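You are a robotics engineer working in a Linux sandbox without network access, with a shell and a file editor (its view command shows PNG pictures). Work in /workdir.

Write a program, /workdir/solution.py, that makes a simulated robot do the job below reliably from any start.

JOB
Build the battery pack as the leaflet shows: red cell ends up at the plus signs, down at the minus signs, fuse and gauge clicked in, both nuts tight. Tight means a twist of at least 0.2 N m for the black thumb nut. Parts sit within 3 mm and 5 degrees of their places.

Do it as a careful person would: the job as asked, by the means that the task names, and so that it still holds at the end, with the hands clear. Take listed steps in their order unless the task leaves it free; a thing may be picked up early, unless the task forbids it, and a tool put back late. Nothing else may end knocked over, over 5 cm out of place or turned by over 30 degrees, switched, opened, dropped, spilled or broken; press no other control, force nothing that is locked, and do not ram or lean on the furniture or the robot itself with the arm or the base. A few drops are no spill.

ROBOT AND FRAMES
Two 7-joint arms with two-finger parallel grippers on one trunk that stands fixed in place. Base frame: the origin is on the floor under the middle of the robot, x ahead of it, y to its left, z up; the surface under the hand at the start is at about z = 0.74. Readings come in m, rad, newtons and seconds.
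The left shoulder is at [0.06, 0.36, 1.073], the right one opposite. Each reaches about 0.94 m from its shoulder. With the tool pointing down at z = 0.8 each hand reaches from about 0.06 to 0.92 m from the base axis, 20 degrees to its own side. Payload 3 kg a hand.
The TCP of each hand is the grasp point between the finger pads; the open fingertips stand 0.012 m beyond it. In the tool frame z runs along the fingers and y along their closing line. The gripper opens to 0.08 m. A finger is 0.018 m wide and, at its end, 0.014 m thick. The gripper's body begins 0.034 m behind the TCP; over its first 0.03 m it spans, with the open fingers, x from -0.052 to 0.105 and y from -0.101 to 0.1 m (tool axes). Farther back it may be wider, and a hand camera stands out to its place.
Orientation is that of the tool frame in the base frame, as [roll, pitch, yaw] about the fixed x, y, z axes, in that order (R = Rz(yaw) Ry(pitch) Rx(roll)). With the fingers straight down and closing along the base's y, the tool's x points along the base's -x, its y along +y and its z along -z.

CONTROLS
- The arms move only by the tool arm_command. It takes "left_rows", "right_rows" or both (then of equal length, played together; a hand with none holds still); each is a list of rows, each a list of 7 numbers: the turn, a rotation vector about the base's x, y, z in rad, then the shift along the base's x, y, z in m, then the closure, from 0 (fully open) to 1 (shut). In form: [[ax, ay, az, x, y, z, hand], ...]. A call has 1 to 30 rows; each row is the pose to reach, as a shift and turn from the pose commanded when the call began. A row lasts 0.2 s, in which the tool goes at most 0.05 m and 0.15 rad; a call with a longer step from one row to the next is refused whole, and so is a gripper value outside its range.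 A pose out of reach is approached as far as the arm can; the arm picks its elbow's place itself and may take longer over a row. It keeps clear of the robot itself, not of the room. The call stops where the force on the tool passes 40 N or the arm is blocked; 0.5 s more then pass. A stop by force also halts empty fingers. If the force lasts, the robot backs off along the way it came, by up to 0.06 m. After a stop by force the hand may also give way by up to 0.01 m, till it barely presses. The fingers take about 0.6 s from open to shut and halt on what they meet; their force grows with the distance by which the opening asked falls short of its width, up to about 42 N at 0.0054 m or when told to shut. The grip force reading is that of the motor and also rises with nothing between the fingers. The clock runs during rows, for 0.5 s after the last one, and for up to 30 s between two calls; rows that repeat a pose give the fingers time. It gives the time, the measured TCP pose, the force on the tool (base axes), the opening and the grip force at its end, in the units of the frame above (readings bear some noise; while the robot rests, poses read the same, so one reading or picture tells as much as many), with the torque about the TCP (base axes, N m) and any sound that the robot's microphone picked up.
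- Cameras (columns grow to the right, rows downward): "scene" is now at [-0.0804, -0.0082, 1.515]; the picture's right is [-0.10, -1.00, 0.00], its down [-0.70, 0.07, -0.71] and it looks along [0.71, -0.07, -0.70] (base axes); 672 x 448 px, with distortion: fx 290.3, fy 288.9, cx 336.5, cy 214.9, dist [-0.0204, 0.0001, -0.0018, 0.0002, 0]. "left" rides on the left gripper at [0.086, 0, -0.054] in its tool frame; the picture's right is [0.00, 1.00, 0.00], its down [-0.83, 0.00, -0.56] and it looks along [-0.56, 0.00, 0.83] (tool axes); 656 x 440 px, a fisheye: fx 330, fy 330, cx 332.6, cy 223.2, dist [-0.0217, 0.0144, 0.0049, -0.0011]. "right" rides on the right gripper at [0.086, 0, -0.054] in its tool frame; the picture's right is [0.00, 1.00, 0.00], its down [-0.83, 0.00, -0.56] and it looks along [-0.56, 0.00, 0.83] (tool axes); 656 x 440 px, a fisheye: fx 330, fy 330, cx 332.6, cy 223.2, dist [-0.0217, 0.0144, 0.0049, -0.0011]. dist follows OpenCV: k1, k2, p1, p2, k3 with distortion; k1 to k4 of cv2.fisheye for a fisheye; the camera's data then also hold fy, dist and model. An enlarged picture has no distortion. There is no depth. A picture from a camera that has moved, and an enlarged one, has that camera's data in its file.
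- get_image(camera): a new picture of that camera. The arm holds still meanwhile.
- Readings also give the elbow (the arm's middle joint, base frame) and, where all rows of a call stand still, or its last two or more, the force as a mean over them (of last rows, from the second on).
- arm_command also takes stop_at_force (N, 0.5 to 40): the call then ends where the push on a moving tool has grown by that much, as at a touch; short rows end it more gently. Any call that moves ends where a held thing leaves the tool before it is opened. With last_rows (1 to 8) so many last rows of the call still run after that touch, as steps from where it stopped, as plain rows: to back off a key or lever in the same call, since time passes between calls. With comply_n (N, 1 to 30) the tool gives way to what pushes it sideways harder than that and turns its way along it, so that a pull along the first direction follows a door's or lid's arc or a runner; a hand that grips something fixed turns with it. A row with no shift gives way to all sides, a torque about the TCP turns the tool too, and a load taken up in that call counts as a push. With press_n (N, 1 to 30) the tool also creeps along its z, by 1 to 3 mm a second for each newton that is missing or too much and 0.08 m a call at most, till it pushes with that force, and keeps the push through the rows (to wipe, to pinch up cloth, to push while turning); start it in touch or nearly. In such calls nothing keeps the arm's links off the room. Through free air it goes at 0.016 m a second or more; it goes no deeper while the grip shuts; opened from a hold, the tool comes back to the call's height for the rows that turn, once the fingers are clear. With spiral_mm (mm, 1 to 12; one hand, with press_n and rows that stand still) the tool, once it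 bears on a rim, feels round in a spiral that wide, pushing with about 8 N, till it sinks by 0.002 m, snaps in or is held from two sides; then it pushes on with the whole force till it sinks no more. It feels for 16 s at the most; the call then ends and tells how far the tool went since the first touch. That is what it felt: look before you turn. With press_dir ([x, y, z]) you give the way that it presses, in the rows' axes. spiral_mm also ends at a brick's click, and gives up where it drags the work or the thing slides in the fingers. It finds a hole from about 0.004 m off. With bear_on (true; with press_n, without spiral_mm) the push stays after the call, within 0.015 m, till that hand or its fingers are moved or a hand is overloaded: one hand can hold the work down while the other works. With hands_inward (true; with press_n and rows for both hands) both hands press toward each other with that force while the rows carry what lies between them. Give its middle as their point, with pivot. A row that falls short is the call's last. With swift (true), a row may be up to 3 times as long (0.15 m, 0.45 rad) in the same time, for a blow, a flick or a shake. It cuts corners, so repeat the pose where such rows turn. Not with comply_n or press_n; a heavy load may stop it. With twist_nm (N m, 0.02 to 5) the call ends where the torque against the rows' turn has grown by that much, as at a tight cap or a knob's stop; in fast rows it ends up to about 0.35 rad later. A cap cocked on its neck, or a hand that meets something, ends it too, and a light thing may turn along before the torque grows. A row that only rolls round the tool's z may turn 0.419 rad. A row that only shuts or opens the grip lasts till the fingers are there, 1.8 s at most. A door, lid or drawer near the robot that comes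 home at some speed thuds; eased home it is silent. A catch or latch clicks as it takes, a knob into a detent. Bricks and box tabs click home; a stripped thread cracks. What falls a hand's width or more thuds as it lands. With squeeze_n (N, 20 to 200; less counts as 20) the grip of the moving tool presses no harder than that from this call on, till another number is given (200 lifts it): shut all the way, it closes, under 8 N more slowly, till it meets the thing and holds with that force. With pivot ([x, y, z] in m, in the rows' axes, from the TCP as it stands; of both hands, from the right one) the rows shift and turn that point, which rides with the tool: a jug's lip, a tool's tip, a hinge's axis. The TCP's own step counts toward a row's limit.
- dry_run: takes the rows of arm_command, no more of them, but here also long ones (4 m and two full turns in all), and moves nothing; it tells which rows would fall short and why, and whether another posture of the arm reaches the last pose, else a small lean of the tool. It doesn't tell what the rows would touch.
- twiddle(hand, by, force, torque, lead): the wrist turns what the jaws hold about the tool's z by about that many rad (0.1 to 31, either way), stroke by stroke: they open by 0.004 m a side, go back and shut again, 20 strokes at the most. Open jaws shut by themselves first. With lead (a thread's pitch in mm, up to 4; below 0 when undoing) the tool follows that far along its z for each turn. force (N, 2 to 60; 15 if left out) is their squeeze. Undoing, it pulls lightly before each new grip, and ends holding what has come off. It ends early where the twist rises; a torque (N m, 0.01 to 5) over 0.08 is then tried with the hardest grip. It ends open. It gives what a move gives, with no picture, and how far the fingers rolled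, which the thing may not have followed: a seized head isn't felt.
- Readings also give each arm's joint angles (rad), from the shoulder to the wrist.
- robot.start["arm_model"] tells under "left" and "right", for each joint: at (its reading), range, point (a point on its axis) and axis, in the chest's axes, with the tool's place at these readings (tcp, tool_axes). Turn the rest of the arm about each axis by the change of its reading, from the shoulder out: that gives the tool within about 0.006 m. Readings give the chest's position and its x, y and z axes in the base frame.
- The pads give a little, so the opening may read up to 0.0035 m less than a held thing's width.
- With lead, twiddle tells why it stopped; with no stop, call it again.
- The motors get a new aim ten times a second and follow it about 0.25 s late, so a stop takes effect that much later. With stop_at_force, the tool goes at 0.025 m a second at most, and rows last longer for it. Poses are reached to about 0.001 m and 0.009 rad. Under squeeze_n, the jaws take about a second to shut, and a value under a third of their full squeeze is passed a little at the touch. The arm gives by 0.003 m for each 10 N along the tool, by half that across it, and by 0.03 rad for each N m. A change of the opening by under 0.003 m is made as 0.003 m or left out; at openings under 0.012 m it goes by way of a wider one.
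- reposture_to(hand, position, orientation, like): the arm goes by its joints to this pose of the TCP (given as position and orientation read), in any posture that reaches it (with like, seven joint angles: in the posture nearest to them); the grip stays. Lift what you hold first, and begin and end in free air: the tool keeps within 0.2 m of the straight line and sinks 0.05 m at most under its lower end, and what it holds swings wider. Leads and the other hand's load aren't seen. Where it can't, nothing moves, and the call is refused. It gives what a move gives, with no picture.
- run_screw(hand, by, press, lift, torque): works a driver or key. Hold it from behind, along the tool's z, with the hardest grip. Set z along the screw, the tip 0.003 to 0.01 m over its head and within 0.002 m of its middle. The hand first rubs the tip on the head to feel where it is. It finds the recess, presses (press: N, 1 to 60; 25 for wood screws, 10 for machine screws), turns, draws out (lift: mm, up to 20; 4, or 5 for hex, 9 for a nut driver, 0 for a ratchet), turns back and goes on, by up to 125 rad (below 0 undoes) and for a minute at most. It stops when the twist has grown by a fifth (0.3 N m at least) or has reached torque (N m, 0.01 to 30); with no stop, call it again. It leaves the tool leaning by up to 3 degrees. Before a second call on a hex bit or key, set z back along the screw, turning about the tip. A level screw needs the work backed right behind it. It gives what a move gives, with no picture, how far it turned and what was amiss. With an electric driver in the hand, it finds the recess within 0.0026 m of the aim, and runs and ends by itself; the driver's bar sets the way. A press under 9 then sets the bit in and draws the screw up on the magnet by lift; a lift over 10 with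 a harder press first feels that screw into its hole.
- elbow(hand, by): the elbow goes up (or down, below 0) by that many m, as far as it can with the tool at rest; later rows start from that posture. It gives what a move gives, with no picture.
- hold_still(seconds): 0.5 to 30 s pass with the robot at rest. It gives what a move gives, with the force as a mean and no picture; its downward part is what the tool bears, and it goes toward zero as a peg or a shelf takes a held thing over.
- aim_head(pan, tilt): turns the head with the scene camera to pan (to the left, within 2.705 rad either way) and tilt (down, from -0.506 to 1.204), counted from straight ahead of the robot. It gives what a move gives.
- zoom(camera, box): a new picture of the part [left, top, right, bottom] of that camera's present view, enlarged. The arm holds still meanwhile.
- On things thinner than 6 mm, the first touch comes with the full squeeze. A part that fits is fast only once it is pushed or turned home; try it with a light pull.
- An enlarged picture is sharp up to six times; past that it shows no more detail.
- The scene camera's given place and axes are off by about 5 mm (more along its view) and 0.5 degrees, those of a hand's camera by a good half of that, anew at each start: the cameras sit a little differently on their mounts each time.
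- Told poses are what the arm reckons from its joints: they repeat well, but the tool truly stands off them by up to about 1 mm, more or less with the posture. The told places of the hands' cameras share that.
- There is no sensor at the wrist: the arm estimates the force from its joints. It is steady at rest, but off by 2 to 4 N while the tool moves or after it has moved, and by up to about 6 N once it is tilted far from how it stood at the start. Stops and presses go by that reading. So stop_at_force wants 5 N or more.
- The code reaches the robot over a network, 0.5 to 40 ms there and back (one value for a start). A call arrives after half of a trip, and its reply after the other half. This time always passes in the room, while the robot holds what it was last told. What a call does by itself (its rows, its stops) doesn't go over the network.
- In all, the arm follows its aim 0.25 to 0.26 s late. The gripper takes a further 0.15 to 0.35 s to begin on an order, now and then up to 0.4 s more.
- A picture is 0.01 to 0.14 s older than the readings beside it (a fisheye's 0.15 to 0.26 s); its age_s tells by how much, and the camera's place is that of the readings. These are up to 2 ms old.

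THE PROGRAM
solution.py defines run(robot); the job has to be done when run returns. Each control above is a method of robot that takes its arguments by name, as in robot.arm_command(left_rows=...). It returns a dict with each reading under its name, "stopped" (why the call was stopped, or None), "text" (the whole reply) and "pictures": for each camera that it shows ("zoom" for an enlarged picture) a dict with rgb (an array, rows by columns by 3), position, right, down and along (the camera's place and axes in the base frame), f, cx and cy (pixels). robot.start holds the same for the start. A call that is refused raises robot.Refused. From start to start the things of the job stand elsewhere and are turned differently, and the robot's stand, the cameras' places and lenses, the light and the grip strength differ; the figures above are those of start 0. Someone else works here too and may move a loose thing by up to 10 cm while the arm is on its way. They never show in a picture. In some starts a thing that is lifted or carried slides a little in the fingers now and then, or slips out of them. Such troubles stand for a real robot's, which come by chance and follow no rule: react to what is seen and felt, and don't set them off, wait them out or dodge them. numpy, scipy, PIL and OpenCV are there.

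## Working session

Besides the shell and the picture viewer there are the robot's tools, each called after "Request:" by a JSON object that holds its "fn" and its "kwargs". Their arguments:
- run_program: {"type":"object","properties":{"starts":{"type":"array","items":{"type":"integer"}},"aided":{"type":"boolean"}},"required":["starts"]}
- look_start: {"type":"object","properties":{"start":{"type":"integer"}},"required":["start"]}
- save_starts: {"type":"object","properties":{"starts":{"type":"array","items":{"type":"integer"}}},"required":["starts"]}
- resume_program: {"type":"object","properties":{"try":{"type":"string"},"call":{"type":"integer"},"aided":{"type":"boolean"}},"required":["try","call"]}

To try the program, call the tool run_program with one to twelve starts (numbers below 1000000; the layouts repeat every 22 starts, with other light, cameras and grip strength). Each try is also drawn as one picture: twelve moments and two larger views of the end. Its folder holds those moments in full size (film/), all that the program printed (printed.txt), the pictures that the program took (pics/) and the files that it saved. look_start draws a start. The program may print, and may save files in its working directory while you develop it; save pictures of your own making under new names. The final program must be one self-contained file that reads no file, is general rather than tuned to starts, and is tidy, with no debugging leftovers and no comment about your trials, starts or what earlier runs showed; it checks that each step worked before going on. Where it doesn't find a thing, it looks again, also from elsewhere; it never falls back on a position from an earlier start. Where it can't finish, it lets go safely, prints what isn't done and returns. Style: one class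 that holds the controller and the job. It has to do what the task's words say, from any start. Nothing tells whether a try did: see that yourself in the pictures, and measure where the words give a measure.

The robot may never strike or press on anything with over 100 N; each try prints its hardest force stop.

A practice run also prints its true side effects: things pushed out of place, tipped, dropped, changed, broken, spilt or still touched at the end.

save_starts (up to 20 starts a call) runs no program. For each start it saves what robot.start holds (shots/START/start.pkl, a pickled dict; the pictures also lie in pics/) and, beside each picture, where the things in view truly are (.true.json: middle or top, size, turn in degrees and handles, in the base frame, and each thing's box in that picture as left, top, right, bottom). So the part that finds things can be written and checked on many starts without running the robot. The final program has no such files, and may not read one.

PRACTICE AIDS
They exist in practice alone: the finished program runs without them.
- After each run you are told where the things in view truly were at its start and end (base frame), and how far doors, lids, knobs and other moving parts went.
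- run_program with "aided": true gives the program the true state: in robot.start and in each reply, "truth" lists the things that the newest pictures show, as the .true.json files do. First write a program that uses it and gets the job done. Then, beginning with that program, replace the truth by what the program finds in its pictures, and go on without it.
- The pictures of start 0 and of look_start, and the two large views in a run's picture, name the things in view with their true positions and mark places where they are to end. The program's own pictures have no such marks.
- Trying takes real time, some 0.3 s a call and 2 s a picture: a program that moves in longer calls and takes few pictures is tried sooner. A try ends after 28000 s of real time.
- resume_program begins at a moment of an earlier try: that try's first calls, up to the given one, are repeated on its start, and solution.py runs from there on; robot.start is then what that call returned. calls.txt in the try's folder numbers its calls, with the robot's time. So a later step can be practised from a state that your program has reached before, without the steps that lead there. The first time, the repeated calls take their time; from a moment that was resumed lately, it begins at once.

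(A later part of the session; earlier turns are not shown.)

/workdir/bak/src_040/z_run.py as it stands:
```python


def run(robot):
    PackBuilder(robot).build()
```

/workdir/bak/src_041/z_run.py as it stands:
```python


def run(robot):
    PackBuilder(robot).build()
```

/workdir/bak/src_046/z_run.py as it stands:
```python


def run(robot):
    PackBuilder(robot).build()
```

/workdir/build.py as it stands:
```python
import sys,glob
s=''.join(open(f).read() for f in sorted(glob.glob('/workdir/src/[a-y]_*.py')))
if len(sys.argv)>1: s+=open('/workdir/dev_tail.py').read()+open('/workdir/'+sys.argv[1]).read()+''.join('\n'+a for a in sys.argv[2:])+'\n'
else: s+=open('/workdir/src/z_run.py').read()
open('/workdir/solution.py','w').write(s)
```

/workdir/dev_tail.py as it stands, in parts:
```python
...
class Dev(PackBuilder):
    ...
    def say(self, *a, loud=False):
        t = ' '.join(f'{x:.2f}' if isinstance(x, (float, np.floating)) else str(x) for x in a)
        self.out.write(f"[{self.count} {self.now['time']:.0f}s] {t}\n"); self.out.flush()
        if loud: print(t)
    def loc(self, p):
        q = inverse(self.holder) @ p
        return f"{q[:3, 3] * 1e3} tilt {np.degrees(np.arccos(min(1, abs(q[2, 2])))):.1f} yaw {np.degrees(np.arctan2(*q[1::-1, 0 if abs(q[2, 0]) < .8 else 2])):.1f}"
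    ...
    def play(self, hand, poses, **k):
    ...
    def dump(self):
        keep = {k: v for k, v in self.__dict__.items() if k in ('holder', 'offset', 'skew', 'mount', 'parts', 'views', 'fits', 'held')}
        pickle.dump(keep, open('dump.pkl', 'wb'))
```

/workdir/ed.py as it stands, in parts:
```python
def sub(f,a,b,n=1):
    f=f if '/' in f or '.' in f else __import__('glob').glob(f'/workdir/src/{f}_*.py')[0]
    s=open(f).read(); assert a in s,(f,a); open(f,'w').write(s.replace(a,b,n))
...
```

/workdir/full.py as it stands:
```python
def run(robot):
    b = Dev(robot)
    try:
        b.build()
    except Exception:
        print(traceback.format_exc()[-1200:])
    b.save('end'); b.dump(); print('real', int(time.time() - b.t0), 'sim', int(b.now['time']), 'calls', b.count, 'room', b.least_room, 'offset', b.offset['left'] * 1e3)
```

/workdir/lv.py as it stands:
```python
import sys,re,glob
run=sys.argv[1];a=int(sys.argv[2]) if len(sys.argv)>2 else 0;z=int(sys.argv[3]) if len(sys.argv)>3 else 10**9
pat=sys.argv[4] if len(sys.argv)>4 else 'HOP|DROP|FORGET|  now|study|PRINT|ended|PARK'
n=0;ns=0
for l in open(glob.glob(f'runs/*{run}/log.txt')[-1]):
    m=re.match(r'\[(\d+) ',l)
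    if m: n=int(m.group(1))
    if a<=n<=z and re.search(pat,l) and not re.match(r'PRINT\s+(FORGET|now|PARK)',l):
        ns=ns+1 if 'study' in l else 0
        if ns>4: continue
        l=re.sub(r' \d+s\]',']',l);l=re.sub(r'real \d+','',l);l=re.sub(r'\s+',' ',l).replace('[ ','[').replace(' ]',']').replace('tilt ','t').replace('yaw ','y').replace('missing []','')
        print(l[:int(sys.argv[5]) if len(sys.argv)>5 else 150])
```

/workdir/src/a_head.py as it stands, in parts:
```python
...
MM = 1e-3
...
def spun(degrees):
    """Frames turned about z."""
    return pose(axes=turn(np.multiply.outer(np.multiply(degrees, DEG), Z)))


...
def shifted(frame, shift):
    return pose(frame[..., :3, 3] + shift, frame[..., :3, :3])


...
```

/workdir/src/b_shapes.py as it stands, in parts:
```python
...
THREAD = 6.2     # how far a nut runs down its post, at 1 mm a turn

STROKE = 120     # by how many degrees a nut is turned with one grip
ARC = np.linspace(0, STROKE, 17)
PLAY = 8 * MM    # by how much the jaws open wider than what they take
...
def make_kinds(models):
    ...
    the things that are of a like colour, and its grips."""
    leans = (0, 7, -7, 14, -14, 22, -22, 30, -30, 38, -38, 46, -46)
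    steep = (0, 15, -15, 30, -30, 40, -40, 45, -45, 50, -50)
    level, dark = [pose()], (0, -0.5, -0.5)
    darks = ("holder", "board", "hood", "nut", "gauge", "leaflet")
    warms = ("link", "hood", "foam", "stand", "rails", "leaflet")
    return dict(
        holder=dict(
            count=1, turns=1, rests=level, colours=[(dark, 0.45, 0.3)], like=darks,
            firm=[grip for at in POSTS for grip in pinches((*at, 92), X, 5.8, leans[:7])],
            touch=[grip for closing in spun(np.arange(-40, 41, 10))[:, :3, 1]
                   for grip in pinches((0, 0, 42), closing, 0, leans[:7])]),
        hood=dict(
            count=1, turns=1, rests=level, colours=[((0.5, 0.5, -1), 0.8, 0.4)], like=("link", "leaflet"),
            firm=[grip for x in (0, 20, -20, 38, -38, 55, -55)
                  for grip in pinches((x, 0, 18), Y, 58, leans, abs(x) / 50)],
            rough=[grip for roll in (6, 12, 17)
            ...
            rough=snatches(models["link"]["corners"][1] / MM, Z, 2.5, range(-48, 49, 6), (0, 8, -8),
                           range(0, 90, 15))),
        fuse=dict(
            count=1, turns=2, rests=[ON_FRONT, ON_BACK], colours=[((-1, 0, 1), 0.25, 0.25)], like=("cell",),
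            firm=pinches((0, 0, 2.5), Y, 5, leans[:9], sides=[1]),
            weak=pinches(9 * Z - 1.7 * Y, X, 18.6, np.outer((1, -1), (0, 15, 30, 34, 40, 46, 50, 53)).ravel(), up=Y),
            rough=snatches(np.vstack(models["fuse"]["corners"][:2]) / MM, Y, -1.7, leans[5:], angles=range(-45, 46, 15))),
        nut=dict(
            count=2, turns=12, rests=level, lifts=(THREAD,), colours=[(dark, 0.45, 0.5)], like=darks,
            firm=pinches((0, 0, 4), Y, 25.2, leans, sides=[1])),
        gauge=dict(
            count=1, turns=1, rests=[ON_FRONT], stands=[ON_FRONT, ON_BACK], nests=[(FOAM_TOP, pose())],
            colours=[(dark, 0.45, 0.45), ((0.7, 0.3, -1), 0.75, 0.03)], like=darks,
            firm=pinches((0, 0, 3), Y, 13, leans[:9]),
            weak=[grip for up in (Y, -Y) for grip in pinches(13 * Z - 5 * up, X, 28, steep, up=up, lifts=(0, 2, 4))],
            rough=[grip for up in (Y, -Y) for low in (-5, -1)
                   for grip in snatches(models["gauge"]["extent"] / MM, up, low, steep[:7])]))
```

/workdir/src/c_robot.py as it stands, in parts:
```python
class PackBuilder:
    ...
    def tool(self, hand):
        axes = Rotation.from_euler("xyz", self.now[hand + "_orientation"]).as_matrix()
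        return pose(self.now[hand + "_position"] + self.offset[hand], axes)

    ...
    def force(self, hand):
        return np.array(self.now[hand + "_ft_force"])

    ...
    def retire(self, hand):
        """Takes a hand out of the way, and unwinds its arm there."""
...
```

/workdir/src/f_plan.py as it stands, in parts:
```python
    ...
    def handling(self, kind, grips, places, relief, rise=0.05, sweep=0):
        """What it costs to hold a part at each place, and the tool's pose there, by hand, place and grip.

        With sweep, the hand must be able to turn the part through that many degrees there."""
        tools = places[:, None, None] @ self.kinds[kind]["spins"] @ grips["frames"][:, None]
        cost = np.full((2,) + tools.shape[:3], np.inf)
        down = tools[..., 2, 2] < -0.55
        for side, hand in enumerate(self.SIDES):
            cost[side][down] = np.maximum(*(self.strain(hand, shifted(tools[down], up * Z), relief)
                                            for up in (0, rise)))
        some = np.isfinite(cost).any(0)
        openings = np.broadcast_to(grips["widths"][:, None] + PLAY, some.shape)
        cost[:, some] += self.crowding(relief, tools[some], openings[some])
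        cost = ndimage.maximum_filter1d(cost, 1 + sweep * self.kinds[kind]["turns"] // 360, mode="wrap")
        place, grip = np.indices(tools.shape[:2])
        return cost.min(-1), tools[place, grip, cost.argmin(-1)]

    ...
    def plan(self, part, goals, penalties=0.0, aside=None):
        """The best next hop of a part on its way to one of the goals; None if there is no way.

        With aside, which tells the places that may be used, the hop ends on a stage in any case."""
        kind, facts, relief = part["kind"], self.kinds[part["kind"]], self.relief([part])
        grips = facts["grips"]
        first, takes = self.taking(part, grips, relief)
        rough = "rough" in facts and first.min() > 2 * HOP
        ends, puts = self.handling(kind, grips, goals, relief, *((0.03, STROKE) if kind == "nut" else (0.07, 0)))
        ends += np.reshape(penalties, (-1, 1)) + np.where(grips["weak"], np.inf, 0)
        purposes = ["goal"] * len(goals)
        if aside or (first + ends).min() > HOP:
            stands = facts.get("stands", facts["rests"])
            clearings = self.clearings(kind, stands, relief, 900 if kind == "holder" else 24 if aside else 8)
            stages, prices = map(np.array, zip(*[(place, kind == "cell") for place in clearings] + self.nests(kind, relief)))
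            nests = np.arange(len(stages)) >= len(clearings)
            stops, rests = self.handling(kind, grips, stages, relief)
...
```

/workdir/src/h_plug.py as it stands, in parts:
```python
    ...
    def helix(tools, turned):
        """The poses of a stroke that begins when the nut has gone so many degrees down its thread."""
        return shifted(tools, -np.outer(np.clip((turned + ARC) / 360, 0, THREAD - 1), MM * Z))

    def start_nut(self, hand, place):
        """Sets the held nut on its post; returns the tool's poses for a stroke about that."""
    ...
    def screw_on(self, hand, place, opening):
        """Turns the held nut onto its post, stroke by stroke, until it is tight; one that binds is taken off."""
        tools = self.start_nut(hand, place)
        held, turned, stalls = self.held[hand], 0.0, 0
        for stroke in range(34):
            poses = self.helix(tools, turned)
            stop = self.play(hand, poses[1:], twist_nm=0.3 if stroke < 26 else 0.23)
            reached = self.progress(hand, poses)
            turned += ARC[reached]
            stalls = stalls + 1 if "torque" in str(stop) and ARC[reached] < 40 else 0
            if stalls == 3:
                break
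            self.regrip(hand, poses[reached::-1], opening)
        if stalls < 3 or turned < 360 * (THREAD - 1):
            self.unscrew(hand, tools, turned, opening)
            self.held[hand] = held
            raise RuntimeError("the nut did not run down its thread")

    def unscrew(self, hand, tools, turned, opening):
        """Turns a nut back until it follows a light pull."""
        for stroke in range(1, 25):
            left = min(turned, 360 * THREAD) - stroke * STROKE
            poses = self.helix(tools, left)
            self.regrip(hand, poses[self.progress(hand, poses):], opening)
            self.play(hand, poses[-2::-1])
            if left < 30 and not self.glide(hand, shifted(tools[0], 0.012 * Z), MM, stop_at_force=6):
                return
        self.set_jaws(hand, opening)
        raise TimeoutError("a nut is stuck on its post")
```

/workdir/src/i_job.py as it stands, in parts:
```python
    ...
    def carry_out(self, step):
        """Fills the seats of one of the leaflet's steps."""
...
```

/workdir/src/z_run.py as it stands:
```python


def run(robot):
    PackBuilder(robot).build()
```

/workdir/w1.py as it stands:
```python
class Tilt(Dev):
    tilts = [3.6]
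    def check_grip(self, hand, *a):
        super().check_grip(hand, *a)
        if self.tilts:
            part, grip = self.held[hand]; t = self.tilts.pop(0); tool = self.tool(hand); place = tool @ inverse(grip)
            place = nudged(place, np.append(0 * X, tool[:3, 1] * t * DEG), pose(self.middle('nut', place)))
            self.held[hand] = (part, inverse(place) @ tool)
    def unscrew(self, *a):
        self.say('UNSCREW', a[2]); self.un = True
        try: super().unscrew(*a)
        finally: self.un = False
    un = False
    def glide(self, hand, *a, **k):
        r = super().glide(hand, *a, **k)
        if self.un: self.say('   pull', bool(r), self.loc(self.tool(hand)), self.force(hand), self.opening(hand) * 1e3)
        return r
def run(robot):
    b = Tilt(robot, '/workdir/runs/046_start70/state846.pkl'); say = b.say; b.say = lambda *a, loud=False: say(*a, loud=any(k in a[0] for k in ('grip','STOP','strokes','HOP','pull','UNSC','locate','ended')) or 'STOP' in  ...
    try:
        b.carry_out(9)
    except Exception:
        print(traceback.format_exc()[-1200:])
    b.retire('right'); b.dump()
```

```bash
cd /workdir && sed -n 250,282p src/c_robot.py; cat st.py; cat w6.py; cat q1.py
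```

```text
                (0, 0), (0.04, 0), (0.09, 0), (0, 0.7), (0.09, 0.7), (0.16, 0), (0.16, 0.7), (0.25, 0.7))):
            places = start[:3, 3] + np.outer(share, goal[:3, 3] - start[:3, 3])
            places += (pull * bump)[:, None] * unit((self.shoulder(hand) - places) * [1, 0.5, 0])
            swing = (swings[0] + np.outer(share, swings[1] - swings[0])) * (1 - righting * bump)[:, None]
            path = pose(places, attitude(swing, yaws[0] + share * (yaws[1] - yaws[0])))
            lift = np.maximum(10 * MM - self.gap(relief[14], path, points),
                              35 * MM - self.headroom(relief, self.posture(hand, path)[0]))
            if not near:
                lift = np.maximum(lift, MAT_TOP + 0.075 - carry(path, points)[..., 2].min(1))
            path[:, 2, 3] = self.envelope(share, places[:, 2] + np.maximum(lift, 0))
            if path[:, 2, 3].max() < max(start[2, 3], goal[2, 3], 0.97) + 0.03 \
                    and np.isfinite(self.strain(hand, path[2:-2], relief, 2 * MM, most_roll)).all():
                steps = np.maximum(np.linalg.norm(np.diff(path[:, :3, 3], axis=0), axis=1) / 0.042, np.linalg.norm(
                    turn_of(path[1:, :3, :3] @ path[:-1, :3, :3].transpose(0, 2, 1)), axis=1) / 0.13)
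                length = np.append(0, np.cumsum(steps + 1e-6))
                marks = np.interp(np.linspace(0, length[-1], int(length[-1]) + 2)[1:], length, np.arange(61))
                index = np.minimum(marks.astype(int), 59)
                over = [nudged(path[k], (mark - k) * np.append(path[k + 1, :3, 3] - path[k, :3, 3], turn_of(
                    path[k + 1, :3, :3] @ path[k, :3, :3].T))) for k, mark in zip(index, marks)]
                up = self.straight(start, path[0]) + [path[0]] if path[0, 2, 3] > start[2, 3] + MM else []
                down = [path[-1]] + self.straight(path[-1], goal) if path[-1, 2, 3] > goal[2, 3] + MM else []
                return up + over + down
        return None

    @staticmethod
    def envelope(share, heights):
        """The lowest arch that lies over all the heights."""
        hull = ConvexHull(np.stack([np.append(share, [0, 1]), np.append(heights, [0, 0])], 1))
        index = np.sort(hull.vertices[hull.vertices < len(share)])
        return np.interp(share, share[index], heights[index])

    def home(self, hand):
        limit = -1 if self.holder is None else round(self.holder[1, 3] - WALL + 0.15, 1)
exec(open('off.py').read())
def load(run,n=None):
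    import glob,re
    ns=sorted(int(re.findall(r'state(\d+)',f)[0]) for f in glob.glob(f'runs/{run}/state*.pkl'))
    n=ns[-1] if n is None else ns[0] if n==0 else n
    S=pickle.load(open(f'runs/{run}/state{n}.pkl','rb'));b.__dict__.update(S);b.lay_out();return n
def lean(t): return int(round(np.linalg.norm(swing_and_yaw(t)[0])/DEG))
def loc(p):
    q=inverse(b.holder)@p;return f"{(q[:3,3]*1e3).round(1)} tilt {np.degrees(np.arccos(min(1,abs(q[2,2])))):.1f} yaw {np.degrees(np.arctan2(*q[1::-1,0 if abs(q[2,0])<.8 else 2])):.1f}"
def show():
    for p in b.parts:
        if not p['built']: print(p['kind'],loc(p['place']))
def why(part,name='grips',without=()):
    g=b.kinds[part['kind']][name];rel=b.relief([part,*without]);T=(part['place']@b.kinds[part['kind']]['spins'][:,None]@g['frames']).reshape(-1,4,4);W=np.tile(g['widths'],b.kinds[part['kind']]['turns'])+PLAY
    k=T[:,2,2]<-.55;T,W=T[k],W[k]
    for h in b.SIDES:
        s=np.maximum(b.strain(h,T,rel),b.strain(h,shifted(T,.05*Z),rel));ok=np.isfinite(s)
        f=b.gap(rel[1],T[ok],b.finger_points(W[ok]))*1e3;p=b.gap(rel[5],T[ok],b.palm_skin)*1e3
        o=np.argsort(-np.minimum(f,p))[:8]
        print(h,name,'reach',ok.sum(),'of',len(T),[f"L{lean(T[ok][i])} s{s[ok][i]:.1f} f{f[i]:.1f} p{p[i]:.1f}" for i in o])
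import sys;A=sys.argv[1:];sys.argv=['x'];exec(open('q1.py').read())
stands={'a':(0.775,-0.15),'b':(0.775,0.05),'c':(0.825,-0.05),'d':(0.675,0.05),'e':(0.725,-0.15)}
for a in A:
    s=int(a[1:]);world(s);d=np.append(np.subtract(stands[a[0]],b.holder[:2,3]),0)
    b.holder=shifted(b.holder,d);b.leaflet=(b.leaflet[0],shifted(b.leaflet[1],d))
    for p in b.parts: p['place']=shifted(p['place'],d)
    b.lay_out();t=time.time();out=[];b.make_room();out.append('|')
    for step in range(len(STEPS)):
        try: b.carry_out(step)
        except RuntimeError as e:
            _,kind,seats=b.steps(b.holder)[step];out.append(f'FAIL {kind} '+str([(p['place'][:2,3]*1e3).round().tolist() for p in b.loose(kind,seats[0])]))
            for p,q in zip(b.loose(kind,seats[0]),b.vacant(kind,seats)): p.update(place=q,built=True)
    print(a,round(time.time()-t),'s',len(out),' '.join(o for o in out if 'FAIL' in o or o[:3]=='hol' or '~' in o and o[:3] not in('fus','gau')),flush=True)
__name__='x';exec(open('o7.py').read())
def world(s):
    setup(s);W=pickle.load(open(f'v/world{s}.pkl','rb'));b.leaflet=(b.models['leaflet'],W['leaflet']);b.lay_out()
    b.parts=[p for p in W['parts'] if p['kind']!='gauge']
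    for t in truth(s):
        k,p=truepose(t)
        if k=='gauge' or (k=='cell' and all(np.linalg.norm(q['place'][:3,3]-p[:3,3])>.01 for q in b.parts)): b.parts.append(dict(kind=k,place=p,built=False))
    if 'gauge' in b.missing(): b.parts+=[p for p in W['parts'] if p['kind']=='gauge']
    for p in b.parts: p['failed']=[]
    b.parts.insert(0,dict(kind='holder',place=b.holder,built=True,failed=[]))
def lean(t): return int(round(np.linalg.norm(swing_and_yaw(t)[0])/DEG))
def perform(h,seats=()):
    h['put']=h['place']@inverse(h['part']['place'])@h['take'];kind=h['part']['kind']
    if kind!='cell' or h['cost']>2 or h['purpose']!='goal': out.append(f"{kind[:3]}{h['hand'][0].upper()}{lean(h['take'])}/{lean(h['put'])}{'~'*int(h['rough'])}{'' if h['purpose']=='goal' else '>'+h['purpose'][0]}({h['cost']:.1f})")
    h['part'].update(place=b.resting(h,seats),built=h['purpose']=='goal')
b.perform=perform
for s in map(int,sys.argv[1:]):
    world(s);t=time.time();out=[];b.make_room();out.append(f'|{time.time()-t:.0f}s|')
    for step in range(len(STEPS)):
        try: b.carry_out(step)
        except RuntimeError as e:
            out.append(f'FAIL {e}');_,kind,seats=b.steps(b.holder)[step]
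            for p,q in zip(b.loose(kind,seats[0]),b.vacant(kind,seats)): p.update(place=q,built=True)
    print(s,round(time.time()-t),'s',' '.join(out),flush=True)
```

```bash
cd /workdir && cp -r src bak/src_048 && cat ed.py && python - <<'E'
from ed import *
sub('f','''        tools = places[:, None, None] @ self.kinds[kind]["spins"] @ grips["frames"][:, None]
''','''        spins = spun(np.arange(0, 360, 15)) if sweep else self.kinds[kind]["spins"]
        tools = places[:, None, None] @ spins @ grips["frames"][:, None]
''')
sub('f','1 + sweep * self.kinds[kind]["turns"] // 360, mode','1 + sweep // 15, mode')
sub('f','(0.03, STROKE) if kind == "nut"','(0.036, STROKE) if kind == "nut"')
sub('b','rests=level, lifts=(THREAD,), colours','rests=level, colours')
sub('b','''STROKE = 120     # by how many degrees a nut is turned with one grip
ARC = np.linspace(0, STROKE, 17)''','''STROKE = 90      # by how many degrees a nut is turned with one grip
ARC = np.linspace(0, STROKE, 13)''')
sub('h','''        tools = self.start_nut(hand, place)
''','''        tools = self.start_nut(hand, shifted(place, THREAD * MM * Z))
''')
sub('h','''        for stroke in range(34):
            poses = self.helix(tools, turned)
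            stop = self.play(hand, poses[1:], twist_nm=0.3 if stroke < 26 else 0.23)
''','''        for _ in range(46):
            poses = self.helix(tools, turned)
            stop = self.play(hand, poses[1:], twist_nm=0.3 if turned < 360 * (THREAD + 2.3) else 0.23)
''')
sub('h','for stroke in range(1, 25):','for stroke in range(1, 33):')
E
sed -i "s/ or 'STOP' in a)/)/" w1.py; grep -n "say = " w1.py; export OMP_NUM_THREADS=1; python build.py w1.py; time python q1.py 0 1 2 3 4 5 6 7 8 9 10
```

```text
def sub(f,a,b,n=1):
    f=f if '/' in f or '.' in f else __import__('glob').glob(f'/workdir/src/{f}_*.py')[0]
    s=open(f).read(); assert a in s,(f,a); open(f,'w').write(s.replace(a,b,n))
def cut(f,a,z,b):
    """replace from a up to (not including) z"""
    f=f if '/' in f or '.' in f else __import__('glob').glob(f'/workdir/src/{f}_*.py')[0]
    s=open(f).read(); i=s.index(a); j=s.index(z,i+1) if z else len(s); open(f,'w').write(s[:i]+b+s[j:])
19:    b = Tilt(robot, '/workdir/runs/046_start70/state846.pkl'); say = b.say; b.say = lambda *a, loud=False: say(*a, loud=any(k in a[0] for k in ('grip','STOP','strokes','HOP','pull','UNSC','locate','ended')))
0 17 s |3s| fraL14/14(0.1) linL30/30(1.6) linL31/31~>s(5.1) linR0/0(0.2) boaR19/22(1.7) fusL46/38>n(7.4) fusR14/14(0.2) gauR0/0>s(7.4) gauL45/45>n(4.4) gauL14/14(0.1) hooR7/7(0.8) nutR0/0(0.0) nutR22/22(0.3)
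1 24 s holL0/0>s(3.0) linR30/30>s(4.1) |10s| holL0/0(0.0) fraL14/14(0.1) linR0/0(0.1) linL0/0(0.2) boaR14/14(1.1) fusR22/22~>s(11.8) fusL50/37>n(6.5) fusR14/14(0.2) gauR15/15~>s(8.8) gauL45/45>n(4.4) gauL14/14(0.1) hooR14/14(0.1) nutR0/0(0.0) nutR22/22(0.3)
2 19 s |4s| fraL23/22(3.9) linL0/0(0.0) linL0/0(0.0) boaR0/0(0.0) fusR22/22~>s(10.7) fusL50/37>n(6.5) fusR0/0(0.0) gauR50/40>n(7.6) gauR7/7(0.0) hooR1/0(0.0) nutR0/0(0.0) nutR7/7(0.0)
3 20 s |4s| fraL7/7(0.0) linL0/0(0.0) linL0/0(0.0) boaR12/7(0.2) fusL22/22~>s(10.5) fusL50/37>n(6.5) fusR0/0(0.0) gauR0/0>s(7.8) gauL45/45>n(4.8) gauL0/0(0.0) hooR0/0(0.0) nutR0/0(0.0) nutR0/0(0.0)
4 30 s holR7/7>s(3.1) linR42/42~>s(5.4) |11s| holR7/7(0.1) celL0/0>n(3.1) celL30/30(3.4) celL0/0>n(3.5) fraL22/22>s(8.6) fraR14/14(1.6) linR14/14(0.7) linR30/30(1.6) boaR19/22(0.5) fusR0/0>s(10.3) fusR46/38>n(7.3) fusR14/14(0.5) gauR45/45>n(4.7) gauR0/0(0.5) hooR30/30>s(5.2) hooR14/14(1.8) nutR7/7(0.0) nutR22/22(0.4)
5 19 s linR7/7>s(4.3) |5s| fraL14/14>s(3.4) fraR7/7(0.0) linR0/0(0.0) linR0/0(0.0) boaR6/0(0.1) fusR22/22~>s(11.4) fusR46/38>n(7.4) fusR0/0(0.0) gauR15/15>s(8.6) gauR45/45>n(4.8) gauR14/14(0.4) hooR0/0(0.0) nutR0/0(0.0) nutR14/14(0.3)
6 17 s |3s| fraL22/22(4.5) linR0/0(0.0) linR0/0(0.5) boaR12/7(0.2) fusR15/15>s(10.3) fusR46/38>n(7.1) fusR0/0(0.0) gauR15/15>s(8.0) gauL45/45>n(4.8) gauR0/0(0.0) hooR0/0(0.0) nutR0/0(0.0) nutR0/0(0.0)
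7 17 s |3s| fraL7/7(0.0) linR7/7(0.1) linR0/0(0.5) boaR0/0(2.0) fusR15/15>s(12.4) fusR50/34>n(9.1) fusR0/0(0.0) gauR45/45>n(4.9) gauR0/0(0.0) hooR0/0(0.0) nutR0/0(0.0) nutR0/0(0.0)
8 19 s |3s| fraL7/7(0.0) linL0/0(0.0) linL0/0(0.0) boaR11/7(0.3) fusR22/22~>s(11.5) fusL50/37>n(6.7) fusR0/0(0.0) gauR15/15>s(9.6) gauL45/45>n(4.3) gauL0/0(0.0) hooR0/0(0.0) nutR0/0(0.0) nutR22/22(1.1)
9 19 s |3s| fraL7/7(0.1) linL0/0(0.0) linL14/14(0.6) boaR0/0(0.0) fusR22/22~>s(11.0) fusR50/37>n(6.4) fusR0/0(0.0) gauR15/15~>s(8.1) gauL45/45>n(4.6) gauL0/0(0.0) hooR14/14(0.4) nutR0/0(0.0) nutR7/7(0.0)
10 17 s |4s| fraL7/7(0.0) linL0/0(0.0) linR30/30(1.8) boaL14/14(0.1) fusR15/15>s(12.4) fusL50/37>n(8.0) fusR22/22(1.5) gauR15/15>s(9.2) gauL45/45>n(4.9) gauL0/0(0.0) hooR14/14>s(3.5) hooL7/7(0.0) nutR7/7(0.0) nutR30/30(1.3)
real	3m40.578s
user	3m26.966s
sys	0m5.468s
```

Request:
{"fn": "resume_program", "kwargs": {"try": "046_start70", "call": 846}}

```text
start 70: the program ran to its end; ended at 1577 s after 135 calls; force stops 0; side effects: none; picture: runs/049_start70/film.png
truly, at the start (base frame, m): pack cell middle [0.663, 0.242, 0.78], turned -137.0 degrees; pack cell middle [0.7, 0.181, 0.78], turned -90.0 degrees; pack cell middle [0.7, 0.127, 0.78], turned -90.0 degrees; pack cell middle [0.655, 0.046, 0.78], turned -78.0 degrees; pack cell middle [0.762, 0.235, 0.78], turned -90.0 degrees; pack cell middle [0.789, 0.185, 0.78], turned -86.0 degrees; pack cell middle [0.796, 0.148, 0.78], turned 97.0 degrees; pack cell middle [0.762, 0.073, 0.78], turned -90.0 degrees; cell frame middle [0.884, 0.157, 0.758], turned -120.0 degrees; link plate middle [0.73, 0.003, 0.753], turned -139.0 degrees; link plate middle [0.908, -0.114, 0.753], turned -23.0 degrees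; protection board middle [0.68, -0.326, 0.763], turned -61.0 degrees; pack hood middle [0.922, -0.368, 0.764], turned -6.0 degrees; pack fuse middle [0.822, -0.313, 0.751], turned 72.0 degrees; gauge module middle [0.746, -0.485, 0.754], turned 158.0 degrees; black thumb nut middle [0.843, -0.442, 0.756], turned 25.0 degrees
truly, at the end (base frame, m): pack cell middle [0.814, -0.063, 0.786], turned -138.0 degrees; pack cell middle [0.814, -0.135, 0.786], turned -165.0 degrees; pack cell middle [0.814, -0.088, 0.786], turned -90.0 degrees; pack cell middle [0.814, -0.112, 0.786], turned -49.0 degrees; cell frame middle [0.826, -0.099, 0.818], turned -90.0 degrees; pack hood middle [0.826, -0.099, 0.842], turned -90.0 degrees; black thumb nut middle [0.826, -0.161, 0.866], turned 95.0 degrees; black thumb nut middle [0.826, -0.037, 0.866], turned -124.0 degrees
[846] HOP nut right goal  cost 0.40 lean 22 22 from [ 418.4 -147.3   -8. ] tilt 0.0 yaw 110.7 real 1
[859]   grip nut v 859 best 0.78 n 1 moved [-0.9 -0.7  0.1] [-0. -0.  0.]
[974]   strokes 0.13(2,-2) 0.09(2,-0) 0.20(3,0) 0.13(3,0) 0.15(2,-1) 0.19(3,-0) 0.13(2,-1) 0.15(4,-1) 0.12(1,-1) -0.04(1,-3) 0.15(1,-1) 0.07(4,-1) 0.18(3,-2) -0.09(3,-2) 0.16(2,-2) 0.10(1,-1) 0.22(3,0) 0.08(3,0) 0.04(3,-0) 0.11(3,-1) -0.02(2,-2) 0.12(2,-2) 0.17(1,-2) 0.20(2,-2) -0.01(2,0)!41 0.01(0,-2)!41 -0.06(4,-1)!3 0.03(2,-2)!3 -0.03(2,-1)!3
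[977]   locate v 977 0.94 [-62.4   1.4 108.9] tilt 0.1 yaw 29.8 off 1.42
[977]   ended [-62.4   1.4 108.9] tilt 0.1 yaw 29.8 built
```

```bash
cd /workdir && cat > w1.py <<'E'
def run(robot):
    b = Dev(robot, '/workdir/runs/046_start67/state131.pkl'); say = b.say; b.say = lambda *a, loud=False: say(*a, loud=any(k in a[0] for k in ('grip','STOP','strokes','HOP','pull','UNSC','locate','ended','reply','lower')))
    try:
        b.carry_out(0)
    except Exception:
        print(traceback.format_exc()[-1200:])
    b.retire('right'); b.dump()
E
python build.py w1.py
```

```text
(no output)
```

Request:
{"fn": "resume_program", "kwargs": {"try": "046_start67", "call": 131}}

```text
start 67: the program ran to its end; ended at 256 s after 32 calls; force stops 1, the hardest at 40 N; side effects: none; picture: runs/050_start67/film.png
truly, at the start (base frame, m): pack cell middle [0.603, 0.34, 0.78], turned 26.0 degrees; pack cell middle [0.65, 0.281, 0.78], turned -90.0 degrees; pack cell middle [0.65, 0.227, 0.78], turned -90.0 degrees; pack cell middle [0.61, 0.146, 0.78], turned -67.0 degrees; pack cell middle [0.712, 0.335, 0.78], turned -90.0 degrees; pack cell middle [0.739, 0.291, 0.78], turned 30.0 degrees; pack cell middle [0.712, 0.227, 0.78], turned -90.0 degrees; pack cell middle [0.712, 0.173, 0.78], turned -90.0 degrees; cell frame middle [0.837, 0.181, 0.758], turned 164.0 degrees; link plate middle [0.858, -0.021, 0.753], turned 37.0 degrees; link plate middle [0.683, -0.104, 0.753], turned 75.0 degrees; protection board middle [0.624, -0.332, 0.755], turned 21.0 degrees; pack hood middle [0.828, -0.235, 0.764], turned -90.0 degrees; pack fuse middle [0.854, -0.125, 0.751], turned -153.0 degrees; gauge module middle [0.891, -0.267, 0.754], turned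 102.0 degrees; black thumb nut middle [0.738, -0.296, 0.756], turned -90.0 degrees
truly, at the end (base frame, m): pack cell middle [0.603, 0.34, 0.78], turned 26.0 degrees; pack cell middle [0.65, 0.281, 0.78], turned -90.0 degrees; pack cell middle [0.65, 0.227, 0.78], turned -90.0 degrees; pack cell middle [0.61, 0.146, 0.78], turned -67.0 degrees; pack cell middle [0.712, 0.335, 0.78], turned -90.0 degrees; pack cell middle [0.739, 0.291, 0.78], turned 30.0 degrees; pack cell middle [0.712, 0.227, 0.78], turned -90.0 degrees; pack cell middle [0.712, 0.173, 0.78], turned -90.0 degrees; cell frame middle [0.837, 0.181, 0.758], turned 164.0 degrees; link plate middle [0.646, -0.04, 0.753], turned 30.0 degrees; link plate middle [0.683, -0.104, 0.753], turned 75.0 degrees; protection board middle [0.624, -0.332, 0.755], turned 21.0 degrees; pack hood middle [0.828, -0.235, 0.764], turned -90.0 degrees; pack fuse middle [0.854, -0.125, 0.751], turned -153.0 degrees; gauge module middle [0.891, -0.267, 0.754], turned 102.0 degrees; black thumb nut middle [0.738, -0.296, 0.756], turned -90.0 degrees
[131] HOP holder left goal  cost 0.01 lean 0 0 from [ -79.8 -109.5    0.1] tilt 0.0 yaw -59.8 real 1
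[142]   lower  short -0.58 xy [-0.4  0.4] F [2.3 1.6 2.6]
[143]   lower  short -0.58 xy [-0.1  0.1] F [ 2.5 -0.3  2.2]
[149]   grip holder v 149 best 0.79 n 1 moved [-0.3 -0.2  0.9] [-0.2  0.3 -0. ]
[151]   lower STOP short 7.25 xy [0.  0.7] F [ 1.9 -0.2 -0.9]
[158]   lower STOP short 5.00 xy [ 0.2 -0.6] F [ 0.9 -0.5  2.3]
[163]   locate v 163 0.89 [-0.1 -0.7 -0.1] tilt 0.1 yaw 0.1 off 0.77
[163]   ended [-0.1 -0.7 -0.1] tilt 0.1 yaw 0.1 built
```

```bash
cd /workdir && cat runs/050_start67/log.txt | tail -30; grep -n -i "stop" runs/050_start67/calls.txt | cut -c1-260 | tail -12; tail -14 runs/050_start67/calls.txt | cut -c1-300; ls runs/050_start67
```

```text
[131 205s] STATE 131 
[131 205s] HOP holder left goal  cost 0.01 lean 0 0 from [ -79.8 -109.5    0.1] tilt 0.0 yaw -59.8 real 1
PRINT HOP holder left goal  cost 0.01 lean 0 0 from [ -79.8 -109.5    0.1] tilt 0.0 yaw -59.8 real 1
[135 212s]   elbow right 4.20 [ 0.2 -0.4 -0.2  2.7 -0.   0.8 -0.1] tool moved 1.65
[140 219s]     fit holder v 140 0.87 moved [ 0.3  0.  -0.2] [-0.1 -0.1  0.1]
[140 219s]     fit holder v 140 0.86 moved [ 0.  -0.2 -0.1] [-0.1  0.  -0. ]
[142 223s]   lower  short -0.58 xy [-0.4  0.4] F [2.3 1.6 2.6]
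PRINT   lower  short -0.58 xy [-0.4  0.4] F [2.3 1.6 2.6]
[143 224s]   lower  short -0.58 xy [-0.1  0.1] F [ 2.5 -0.3  2.2]
PRINT   lower  short -0.58 xy [-0.1  0.1] F [ 2.5 -0.3  2.2]
[144 226s]   jaws 0.00 -> 5.70
[149 231s]   grip holder v 149 best 0.79 n 1 moved [-0.3 -0.2  0.9] [-0.2  0.3 -0. ]
PRINT   grip holder v 149 best 0.79 n 1 moved [-0.3 -0.2  0.9] [-0.2  0.3 -0. ]
[151 234s]   lower STOP short 7.25 xy [0.  0.7] F [ 1.9 -0.2 -0.9]
PRINT   lower STOP short 7.25 xy [0.  0.7] F [ 1.9 -0.2 -0.9]
[152 236s]   jaws 13.80 -> 13.50
[156 242s]   jaws 0.00 -> 0.00
[158 248s]   lower STOP short 5.00 xy [ 0.2 -0.6] F [ 0.9 -0.5  2.3]
PRINT   lower STOP short 5.00 xy [ 0.2 -0.6] F [ 0.9 -0.5  2.3]
[161 254s]   jaws 13.80 -> 14.10
[163 256s]   locate v 163 0.89 [-0.1 -0.7 -0.1] tilt 0.1 yaw 0.1 off 0.77
PRINT   locate v 163 0.89 [-0.1 -0.7 -0.1] tilt 0.1 yaw 0.1 off 0.77
[163 256s]   ended [-0.1 -0.7 -0.1] tilt 0.1 yaw 0.1 built
PRINT   ended [-0.1 -0.7 -0.1] tilt 0.1 yaw 0.1 built
150 232.4 s arm_command
151 234.4 s arm_command
152 235.6 s arm_command
153 237.4 s arm_command
154 239.3 s arm_command
155 240.8 s arm_command
156 241.9 s arm_command
157 244.8 s arm_command
158 248.2 s arm_command
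159 251.9 s arm_command
160 253.1 s arm_command
161 254.2 s arm_command
162 255.9 s arm_command
163 255.9 s zoom
calls.txt
dump.pkl
film
film.png
log.txt
pics
printed.txt
solution.py
state131.pkl
```

```bash
cd /workdir && python lv.py 046_start67 131 170 | cut -c1-300; cat > w1.py <<'E'
class T(Dev):
    def call(self, control, **a):
        r = super().call(control, **a)
        if self.count >= 157 and control == 'arm_command': print({k: v for k, v in a.items() if 'rows' not in k}, r['stopped'], self.loc(self.tool('left')), self.force('left'))
        return r
def run(robot):
    b = T(robot, '/workdir/runs/046_start67/state131.pkl')
    try:
        b.carry_out(0)
    except Exception:
        print(traceback.format_exc()[-1200:])
    b.retire('right'); b.dump()
E
python build.py w1.py
```

```text
[131] ended [40.1 -129.6 0.] t0.0 y120.0 
[131] HOP holder left goal cost 0.01 lean 0 0 from [-79.8 -109.5 0.1] t0.0 y-59.8 
```

Request:
{"fn": "resume_program", "kwargs": {"try": "046_start67", "call": 131}}

```text
start 67: the program ran to its end; ended at 256 s after 32 calls; force stops 0; side effects: none; picture: runs/051_start67/film.png
truly, at the start (base frame, m): pack cell middle [0.603, 0.34, 0.78], turned 26.0 degrees; pack cell middle [0.65, 0.281, 0.78], turned -90.0 degrees; pack cell middle [0.65, 0.227, 0.78], turned -90.0 degrees; pack cell middle [0.61, 0.146, 0.78], turned -67.0 degrees; pack cell middle [0.712, 0.335, 0.78], turned -90.0 degrees; pack cell middle [0.739, 0.291, 0.78], turned 30.0 degrees; pack cell middle [0.712, 0.227, 0.78], turned -90.0 degrees; pack cell middle [0.712, 0.173, 0.78], turned -90.0 degrees; cell frame middle [0.837, 0.181, 0.758], turned 164.0 degrees; link plate middle [0.858, -0.021, 0.753], turned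 37.0 degrees; link plate middle [0.683, -0.104, 0.753], turned 75.0 degrees; protection board middle [0.624, -0.332, 0.755], turned 21.0 degrees; pack hood middle [0.828, -0.235, 0.764], turned -90.0 degrees; pack fuse middle [0.854, -0.125, 0.751], turned -153.0 degrees; gauge module middle [0.891, -0.267, 0.754], turned 102.0 degrees; black thumb nut middle [0.738, -0.296, 0.756], turned -90.0 degrees
truly, at the end (base frame, m): pack cell middle [0.603, 0.34, 0.78], turned 26.0 degrees; pack cell middle [0.65, 0.281, 0.78], turned -90.0 degrees; pack cell middle [0.65, 0.227, 0.78], turned -90.0 degrees; pack cell middle [0.61, 0.146, 0.78], turned -67.0 degrees; pack cell middle [0.712, 0.335, 0.78], turned -90.0 degrees; pack cell middle [0.739, 0.291, 0.78], turned 30.0 degrees; pack cell middle [0.712, 0.227, 0.78], turned -90.0 degrees; pack cell middle [0.712, 0.173, 0.78], turned -90.0 degrees; cell frame middle [0.837, 0.181, 0.758], turned 164.0 degrees; link plate middle [0.646, -0.04, 0.753], turned 30.0 degrees; link plate middle [0.683, -0.104, 0.753], turned 75.0 degrees; protection board middle [0.624, -0.332, 0.755], turned 21.0 degrees; pack hood middle [0.828, -0.235, 0.764], turned -90.0 degrees; pack fuse middle [0.854, -0.125, 0.751], turned -153.0 degrees; gauge module middle [0.891, -0.267, 0.754], turned 102.0 degrees; black thumb nut middle [0.738, -0.296, 0.756], turned -90.0 degrees
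[157] {'stop_at_force': 7} None [-0.3 -0.3 64.1] tilt 6.9 yaw -149.9 [ 0.9 -0.3  2.4]
[158] {'stop_at_force': 5} stopped in row 13 (left hand): the force on the tool changed by as much as was asked; the commanded pose now lies on the row's line, as far along as the tool got [-0.2 -0.3 51.1] tilt 6.9 yaw -149.9 [1.5 0.7 2.1]
[159] {'press_n': 7, 'press_dir': [0, 0, -1], 'stop_at_force': 15} stopped in row 17 (left hand): the force on the tool changed by as much as was asked; the commanded pose now lies on the row's line, as far along as the tool got [-0.2 -1.1 50.8] tilt 6.5 yaw -150.0 [0.6 1.5 1.6]
[160] {} None [-0.5 -0.8 60.9] tilt 6.6 yaw -149.9 [3.3 0.  3.6]
[161] {} None [-0.5 -0.8 60.8] tilt 6.6 yaw -149.9 [3.4 0.  3.7]
[162] {} None [ -0.7  -0.4 105.5] tilt 6.6 yaw -149.9 [ 1.7 -0.5  2.7]
```

```bash
cd /workdir && for d in runs/04[0-9]_start* runs/03[5-9]_start*; do [ -f $d/log.txt ] && awk -v d=$d '/HOP holder.* goal/{on=1} on&&/lower STOP/&&!/PRINT/{printf "%s %s %s | ", d, $1, $6} on&&/reply/&&!/PRINT/{printf "REPLY %s | ", substr($0,1,80)} on&&/locate/&&!/PRINT/{print $0; on=0}' $d/log.txt; done | cut -c1-260
```

```text
runs/040_start23 [147 3.19 | runs/040_start23 [154 7.30 | [159 271s]   locate v 159 0.85 [ 0.2  0.2 -0.4] tilt 0.1 yaw -0.1 off 0.50
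runs/041_start45 [192 7.08 | runs/041_start45 [199 4.18 | [204 312s]   locate v 204 0.89 [ 0.5 -0.  -0. ] tilt 0.0 yaw -0.0 off 0.53
REPLY [122 194s]   reply: None {'hardest press of base, trunk or arm so far': '39 N'} | REPLY [123 196s]   reply: None {'hardest press of base, trunk or arm so far': '39 N'} | REPLY [124 198s]   reply: None {'hardest press of base, trunk or arm so far': '39 N'
REPLY [175 285s]   reply: None {'hardest press of base, trunk or arm so far': '39 N'} | REPLY [176 287s]   reply: None {'hardest press of base, trunk or arm so far': '39 N'} | REPLY [178 288s]   reply: None {'hardest press of base, trunk or arm so far': '39 N'
REPLY [204 332s]   reply: None {'hardest press of base, trunk or arm so far': '39 N'} | REPLY [205 334s]   reply: None {'hardest press of base, trunk or arm so far': '39 N'} | REPLY [207 335s]   reply: None {'hardest press of base, trunk or arm so far': '39 N'
REPLY [233 379s]   reply: None {'hardest press of base, trunk or arm so far': '39 N'} | REPLY [234 380s]   reply: None {'hardest press of base, trunk or arm so far': '39 N'} | REPLY [236 381s]   reply: None {'hardest press of base, trunk or arm so far': '39 N'
REPLY [262 425s]   reply: None {'hardest press of base, trunk or arm so far': '39 N'} | REPLY [263 426s]   reply: None {'hardest press of base, trunk or arm so far': '39 N'} | REPLY [265 427s]   reply: None {'hardest press of base, trunk or arm so far': '39 N'
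REPLY [291 470s]   reply: None {'hardest press of base, trunk or arm so far': '39 N'} | REPLY [292 471s]   reply: None {'hardest press of base, trunk or arm so far': '39 N'} | REPLY [294 472s]   reply: None {'hardest press of base, trunk or arm so far': '39 N'
runs/046_start67 [151 7.46 | REPLY [159 253s]   reply: the force on the tool passed its limit at 40 N (the readings | [163 256s]   locate v 163 0.91 [0.2 0.1 1.6] tilt 3.5 yaw 0.3 off 3.79
runs/046_start67 [187 6.67 | runs/046_start67 [194 4.98 | [199 313s]   locate v 199 0.86 [-1.   0.   1.3] tilt 1.5 yaw -0.1 off 1.35
runs/046_start67 [229 3.50 | runs/046_start67 [236 6.39 | [241 383s]   locate v 241 0.86 [-0.3  0.6 -0.9] tilt 0.1 yaw -0.1 off 1.07
runs/046_start70 [166 3.07 | runs/046_start70 [173 7.31 | [178 300s]   locate v 178 0.82 [ 0.   0.8 -0.5] tilt 0.1 yaw -0.1 off 0.95
runs/035_start1 [88 7.27 | [91 191s]   locate v 91 0.85 [-1.2 -0.7  1.7] tilt 1.6 yaw 0.2 off 1.75
runs/035_start1 [108 6.83 | [111 220s]   locate v 111 0.82 [0.4 0.8 2.9] tilt 0.1 yaw -0.2 off 3.04
runs/035_start1 [126 7.18 | [129 249s]   locate v 129 0.84 [-0.3  0.9  1.3] tilt 3.6 yaw 0.1 off 2.98
runs/035_start1 [146 7.16 | [149 279s]   locate v 149 0.85 [ 0.2 -0.2  1.5] tilt 1.6 yaw 0.4 off 2.11
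runs/035_start1 [164 5.80 | [167 308s]   locate v 167 0.88 [ 0.2 -0.7  1.7] tilt 3.5 yaw -0.3 off 3.22
runs/035_start1 [186 6.91 | [189 344s]   locate v 189 0.88 [-1.3  0.5  1.2] tilt 1.4 yaw 0.1 off 1.20
runs/038_start1 [86 3.26 | REPLY [88 190s]   reply: the force on the tool passed its limit at 50 N (the readings  | [90 191s]   locate v 90 0.09 [-0.2 -0.2 -0.4] tilt 0.7 yaw -0.8 off 1.01
REPLY [84 181s]   reply: None {'hardest press of base, trunk or arm so far': '45 N'} | REPLY [86 182s]   reply: None {'hardest press of base, trunk or arm so far': '45 N'} | REPLY [88 196s]   reply: None {'hardest press of base, trunk or arm so far': '45 N'} |
REPLY [110 236s]   reply: None {'hardest press of base, trunk or arm so far': '45 N'} | REPLY [112 236s]   reply: None {'hardest press of base, trunk or arm so far': '45 N'} | REPLY [113 239s]   reply: None {'hardest press of base, trunk or arm so far': '45 N'
REPLY [132 275s]   reply: None {'hardest press of base, trunk or arm so far': '45 N'} | REPLY [134 276s]   reply: None {'hardest press of base, trunk or arm so far': '45 N'} | REPLY [135 278s]   reply: None {'hardest press of base, trunk or arm so far': '45 N'
REPLY [152 311s]   reply: None {'hardest press of base, trunk or arm so far': '45 N'} | REPLY [154 312s]   reply: None {'hardest press of base, trunk or arm so far': '45 N'} | REPLY [155 314s]   reply: None {'hardest press of base, trunk or arm so far': '45 N'
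REPLY [172 348s]   reply: None {'hardest press of base, trunk or arm so far': '45 N'} | REPLY [174 349s]   reply: None {'hardest press of base, trunk or arm so far': '45 N'} | REPLY [175 351s]   reply: None {'hardest press of base, trunk or arm so far': '45 N'
REPLY [192 385s]   reply: None {'hardest press of base, trunk or arm so far': '45 N'} | REPLY [194 386s]   reply: None {'hardest press of base, trunk or arm so far': '45 N'} | REPLY [195 388s]   reply: None {'hardest press of base, trunk or arm so far': '45 N'
REPLY [214 426s]   reply: None {'hardest press of base, trunk or arm so far': '45 N'} | REPLY [216 426s]   reply: None {'hardest press of base, trunk or arm so far': '45 N'} | REPLY [217 429s]   reply: None {'hardest press of base, trunk or arm so far': '45 N'
REPLY [236 464s]   reply: None {'hardest press of base, trunk or arm so far': '45 N'} | REPLY [238 465s]   reply: None {'hardest press of base, trunk or arm so far': '45 N'} | REPLY [239 467s]   reply: None {'hardest press of base, trunk or arm so far': '45 N'
REPLY [258 503s]   reply: None {'hardest press of base, trunk or arm so far': '45 N'} | REPLY [260 504s]   reply: None {'hardest press of base, trunk or arm so far': '45 N'} | REPLY [261 506s]   reply: None {'hardest press of base, trunk or arm so far': '45 N'
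```

```bash
cd /workdir && python build.py full.py && cp -r src bak/src_052
```

```text
(no output)
```

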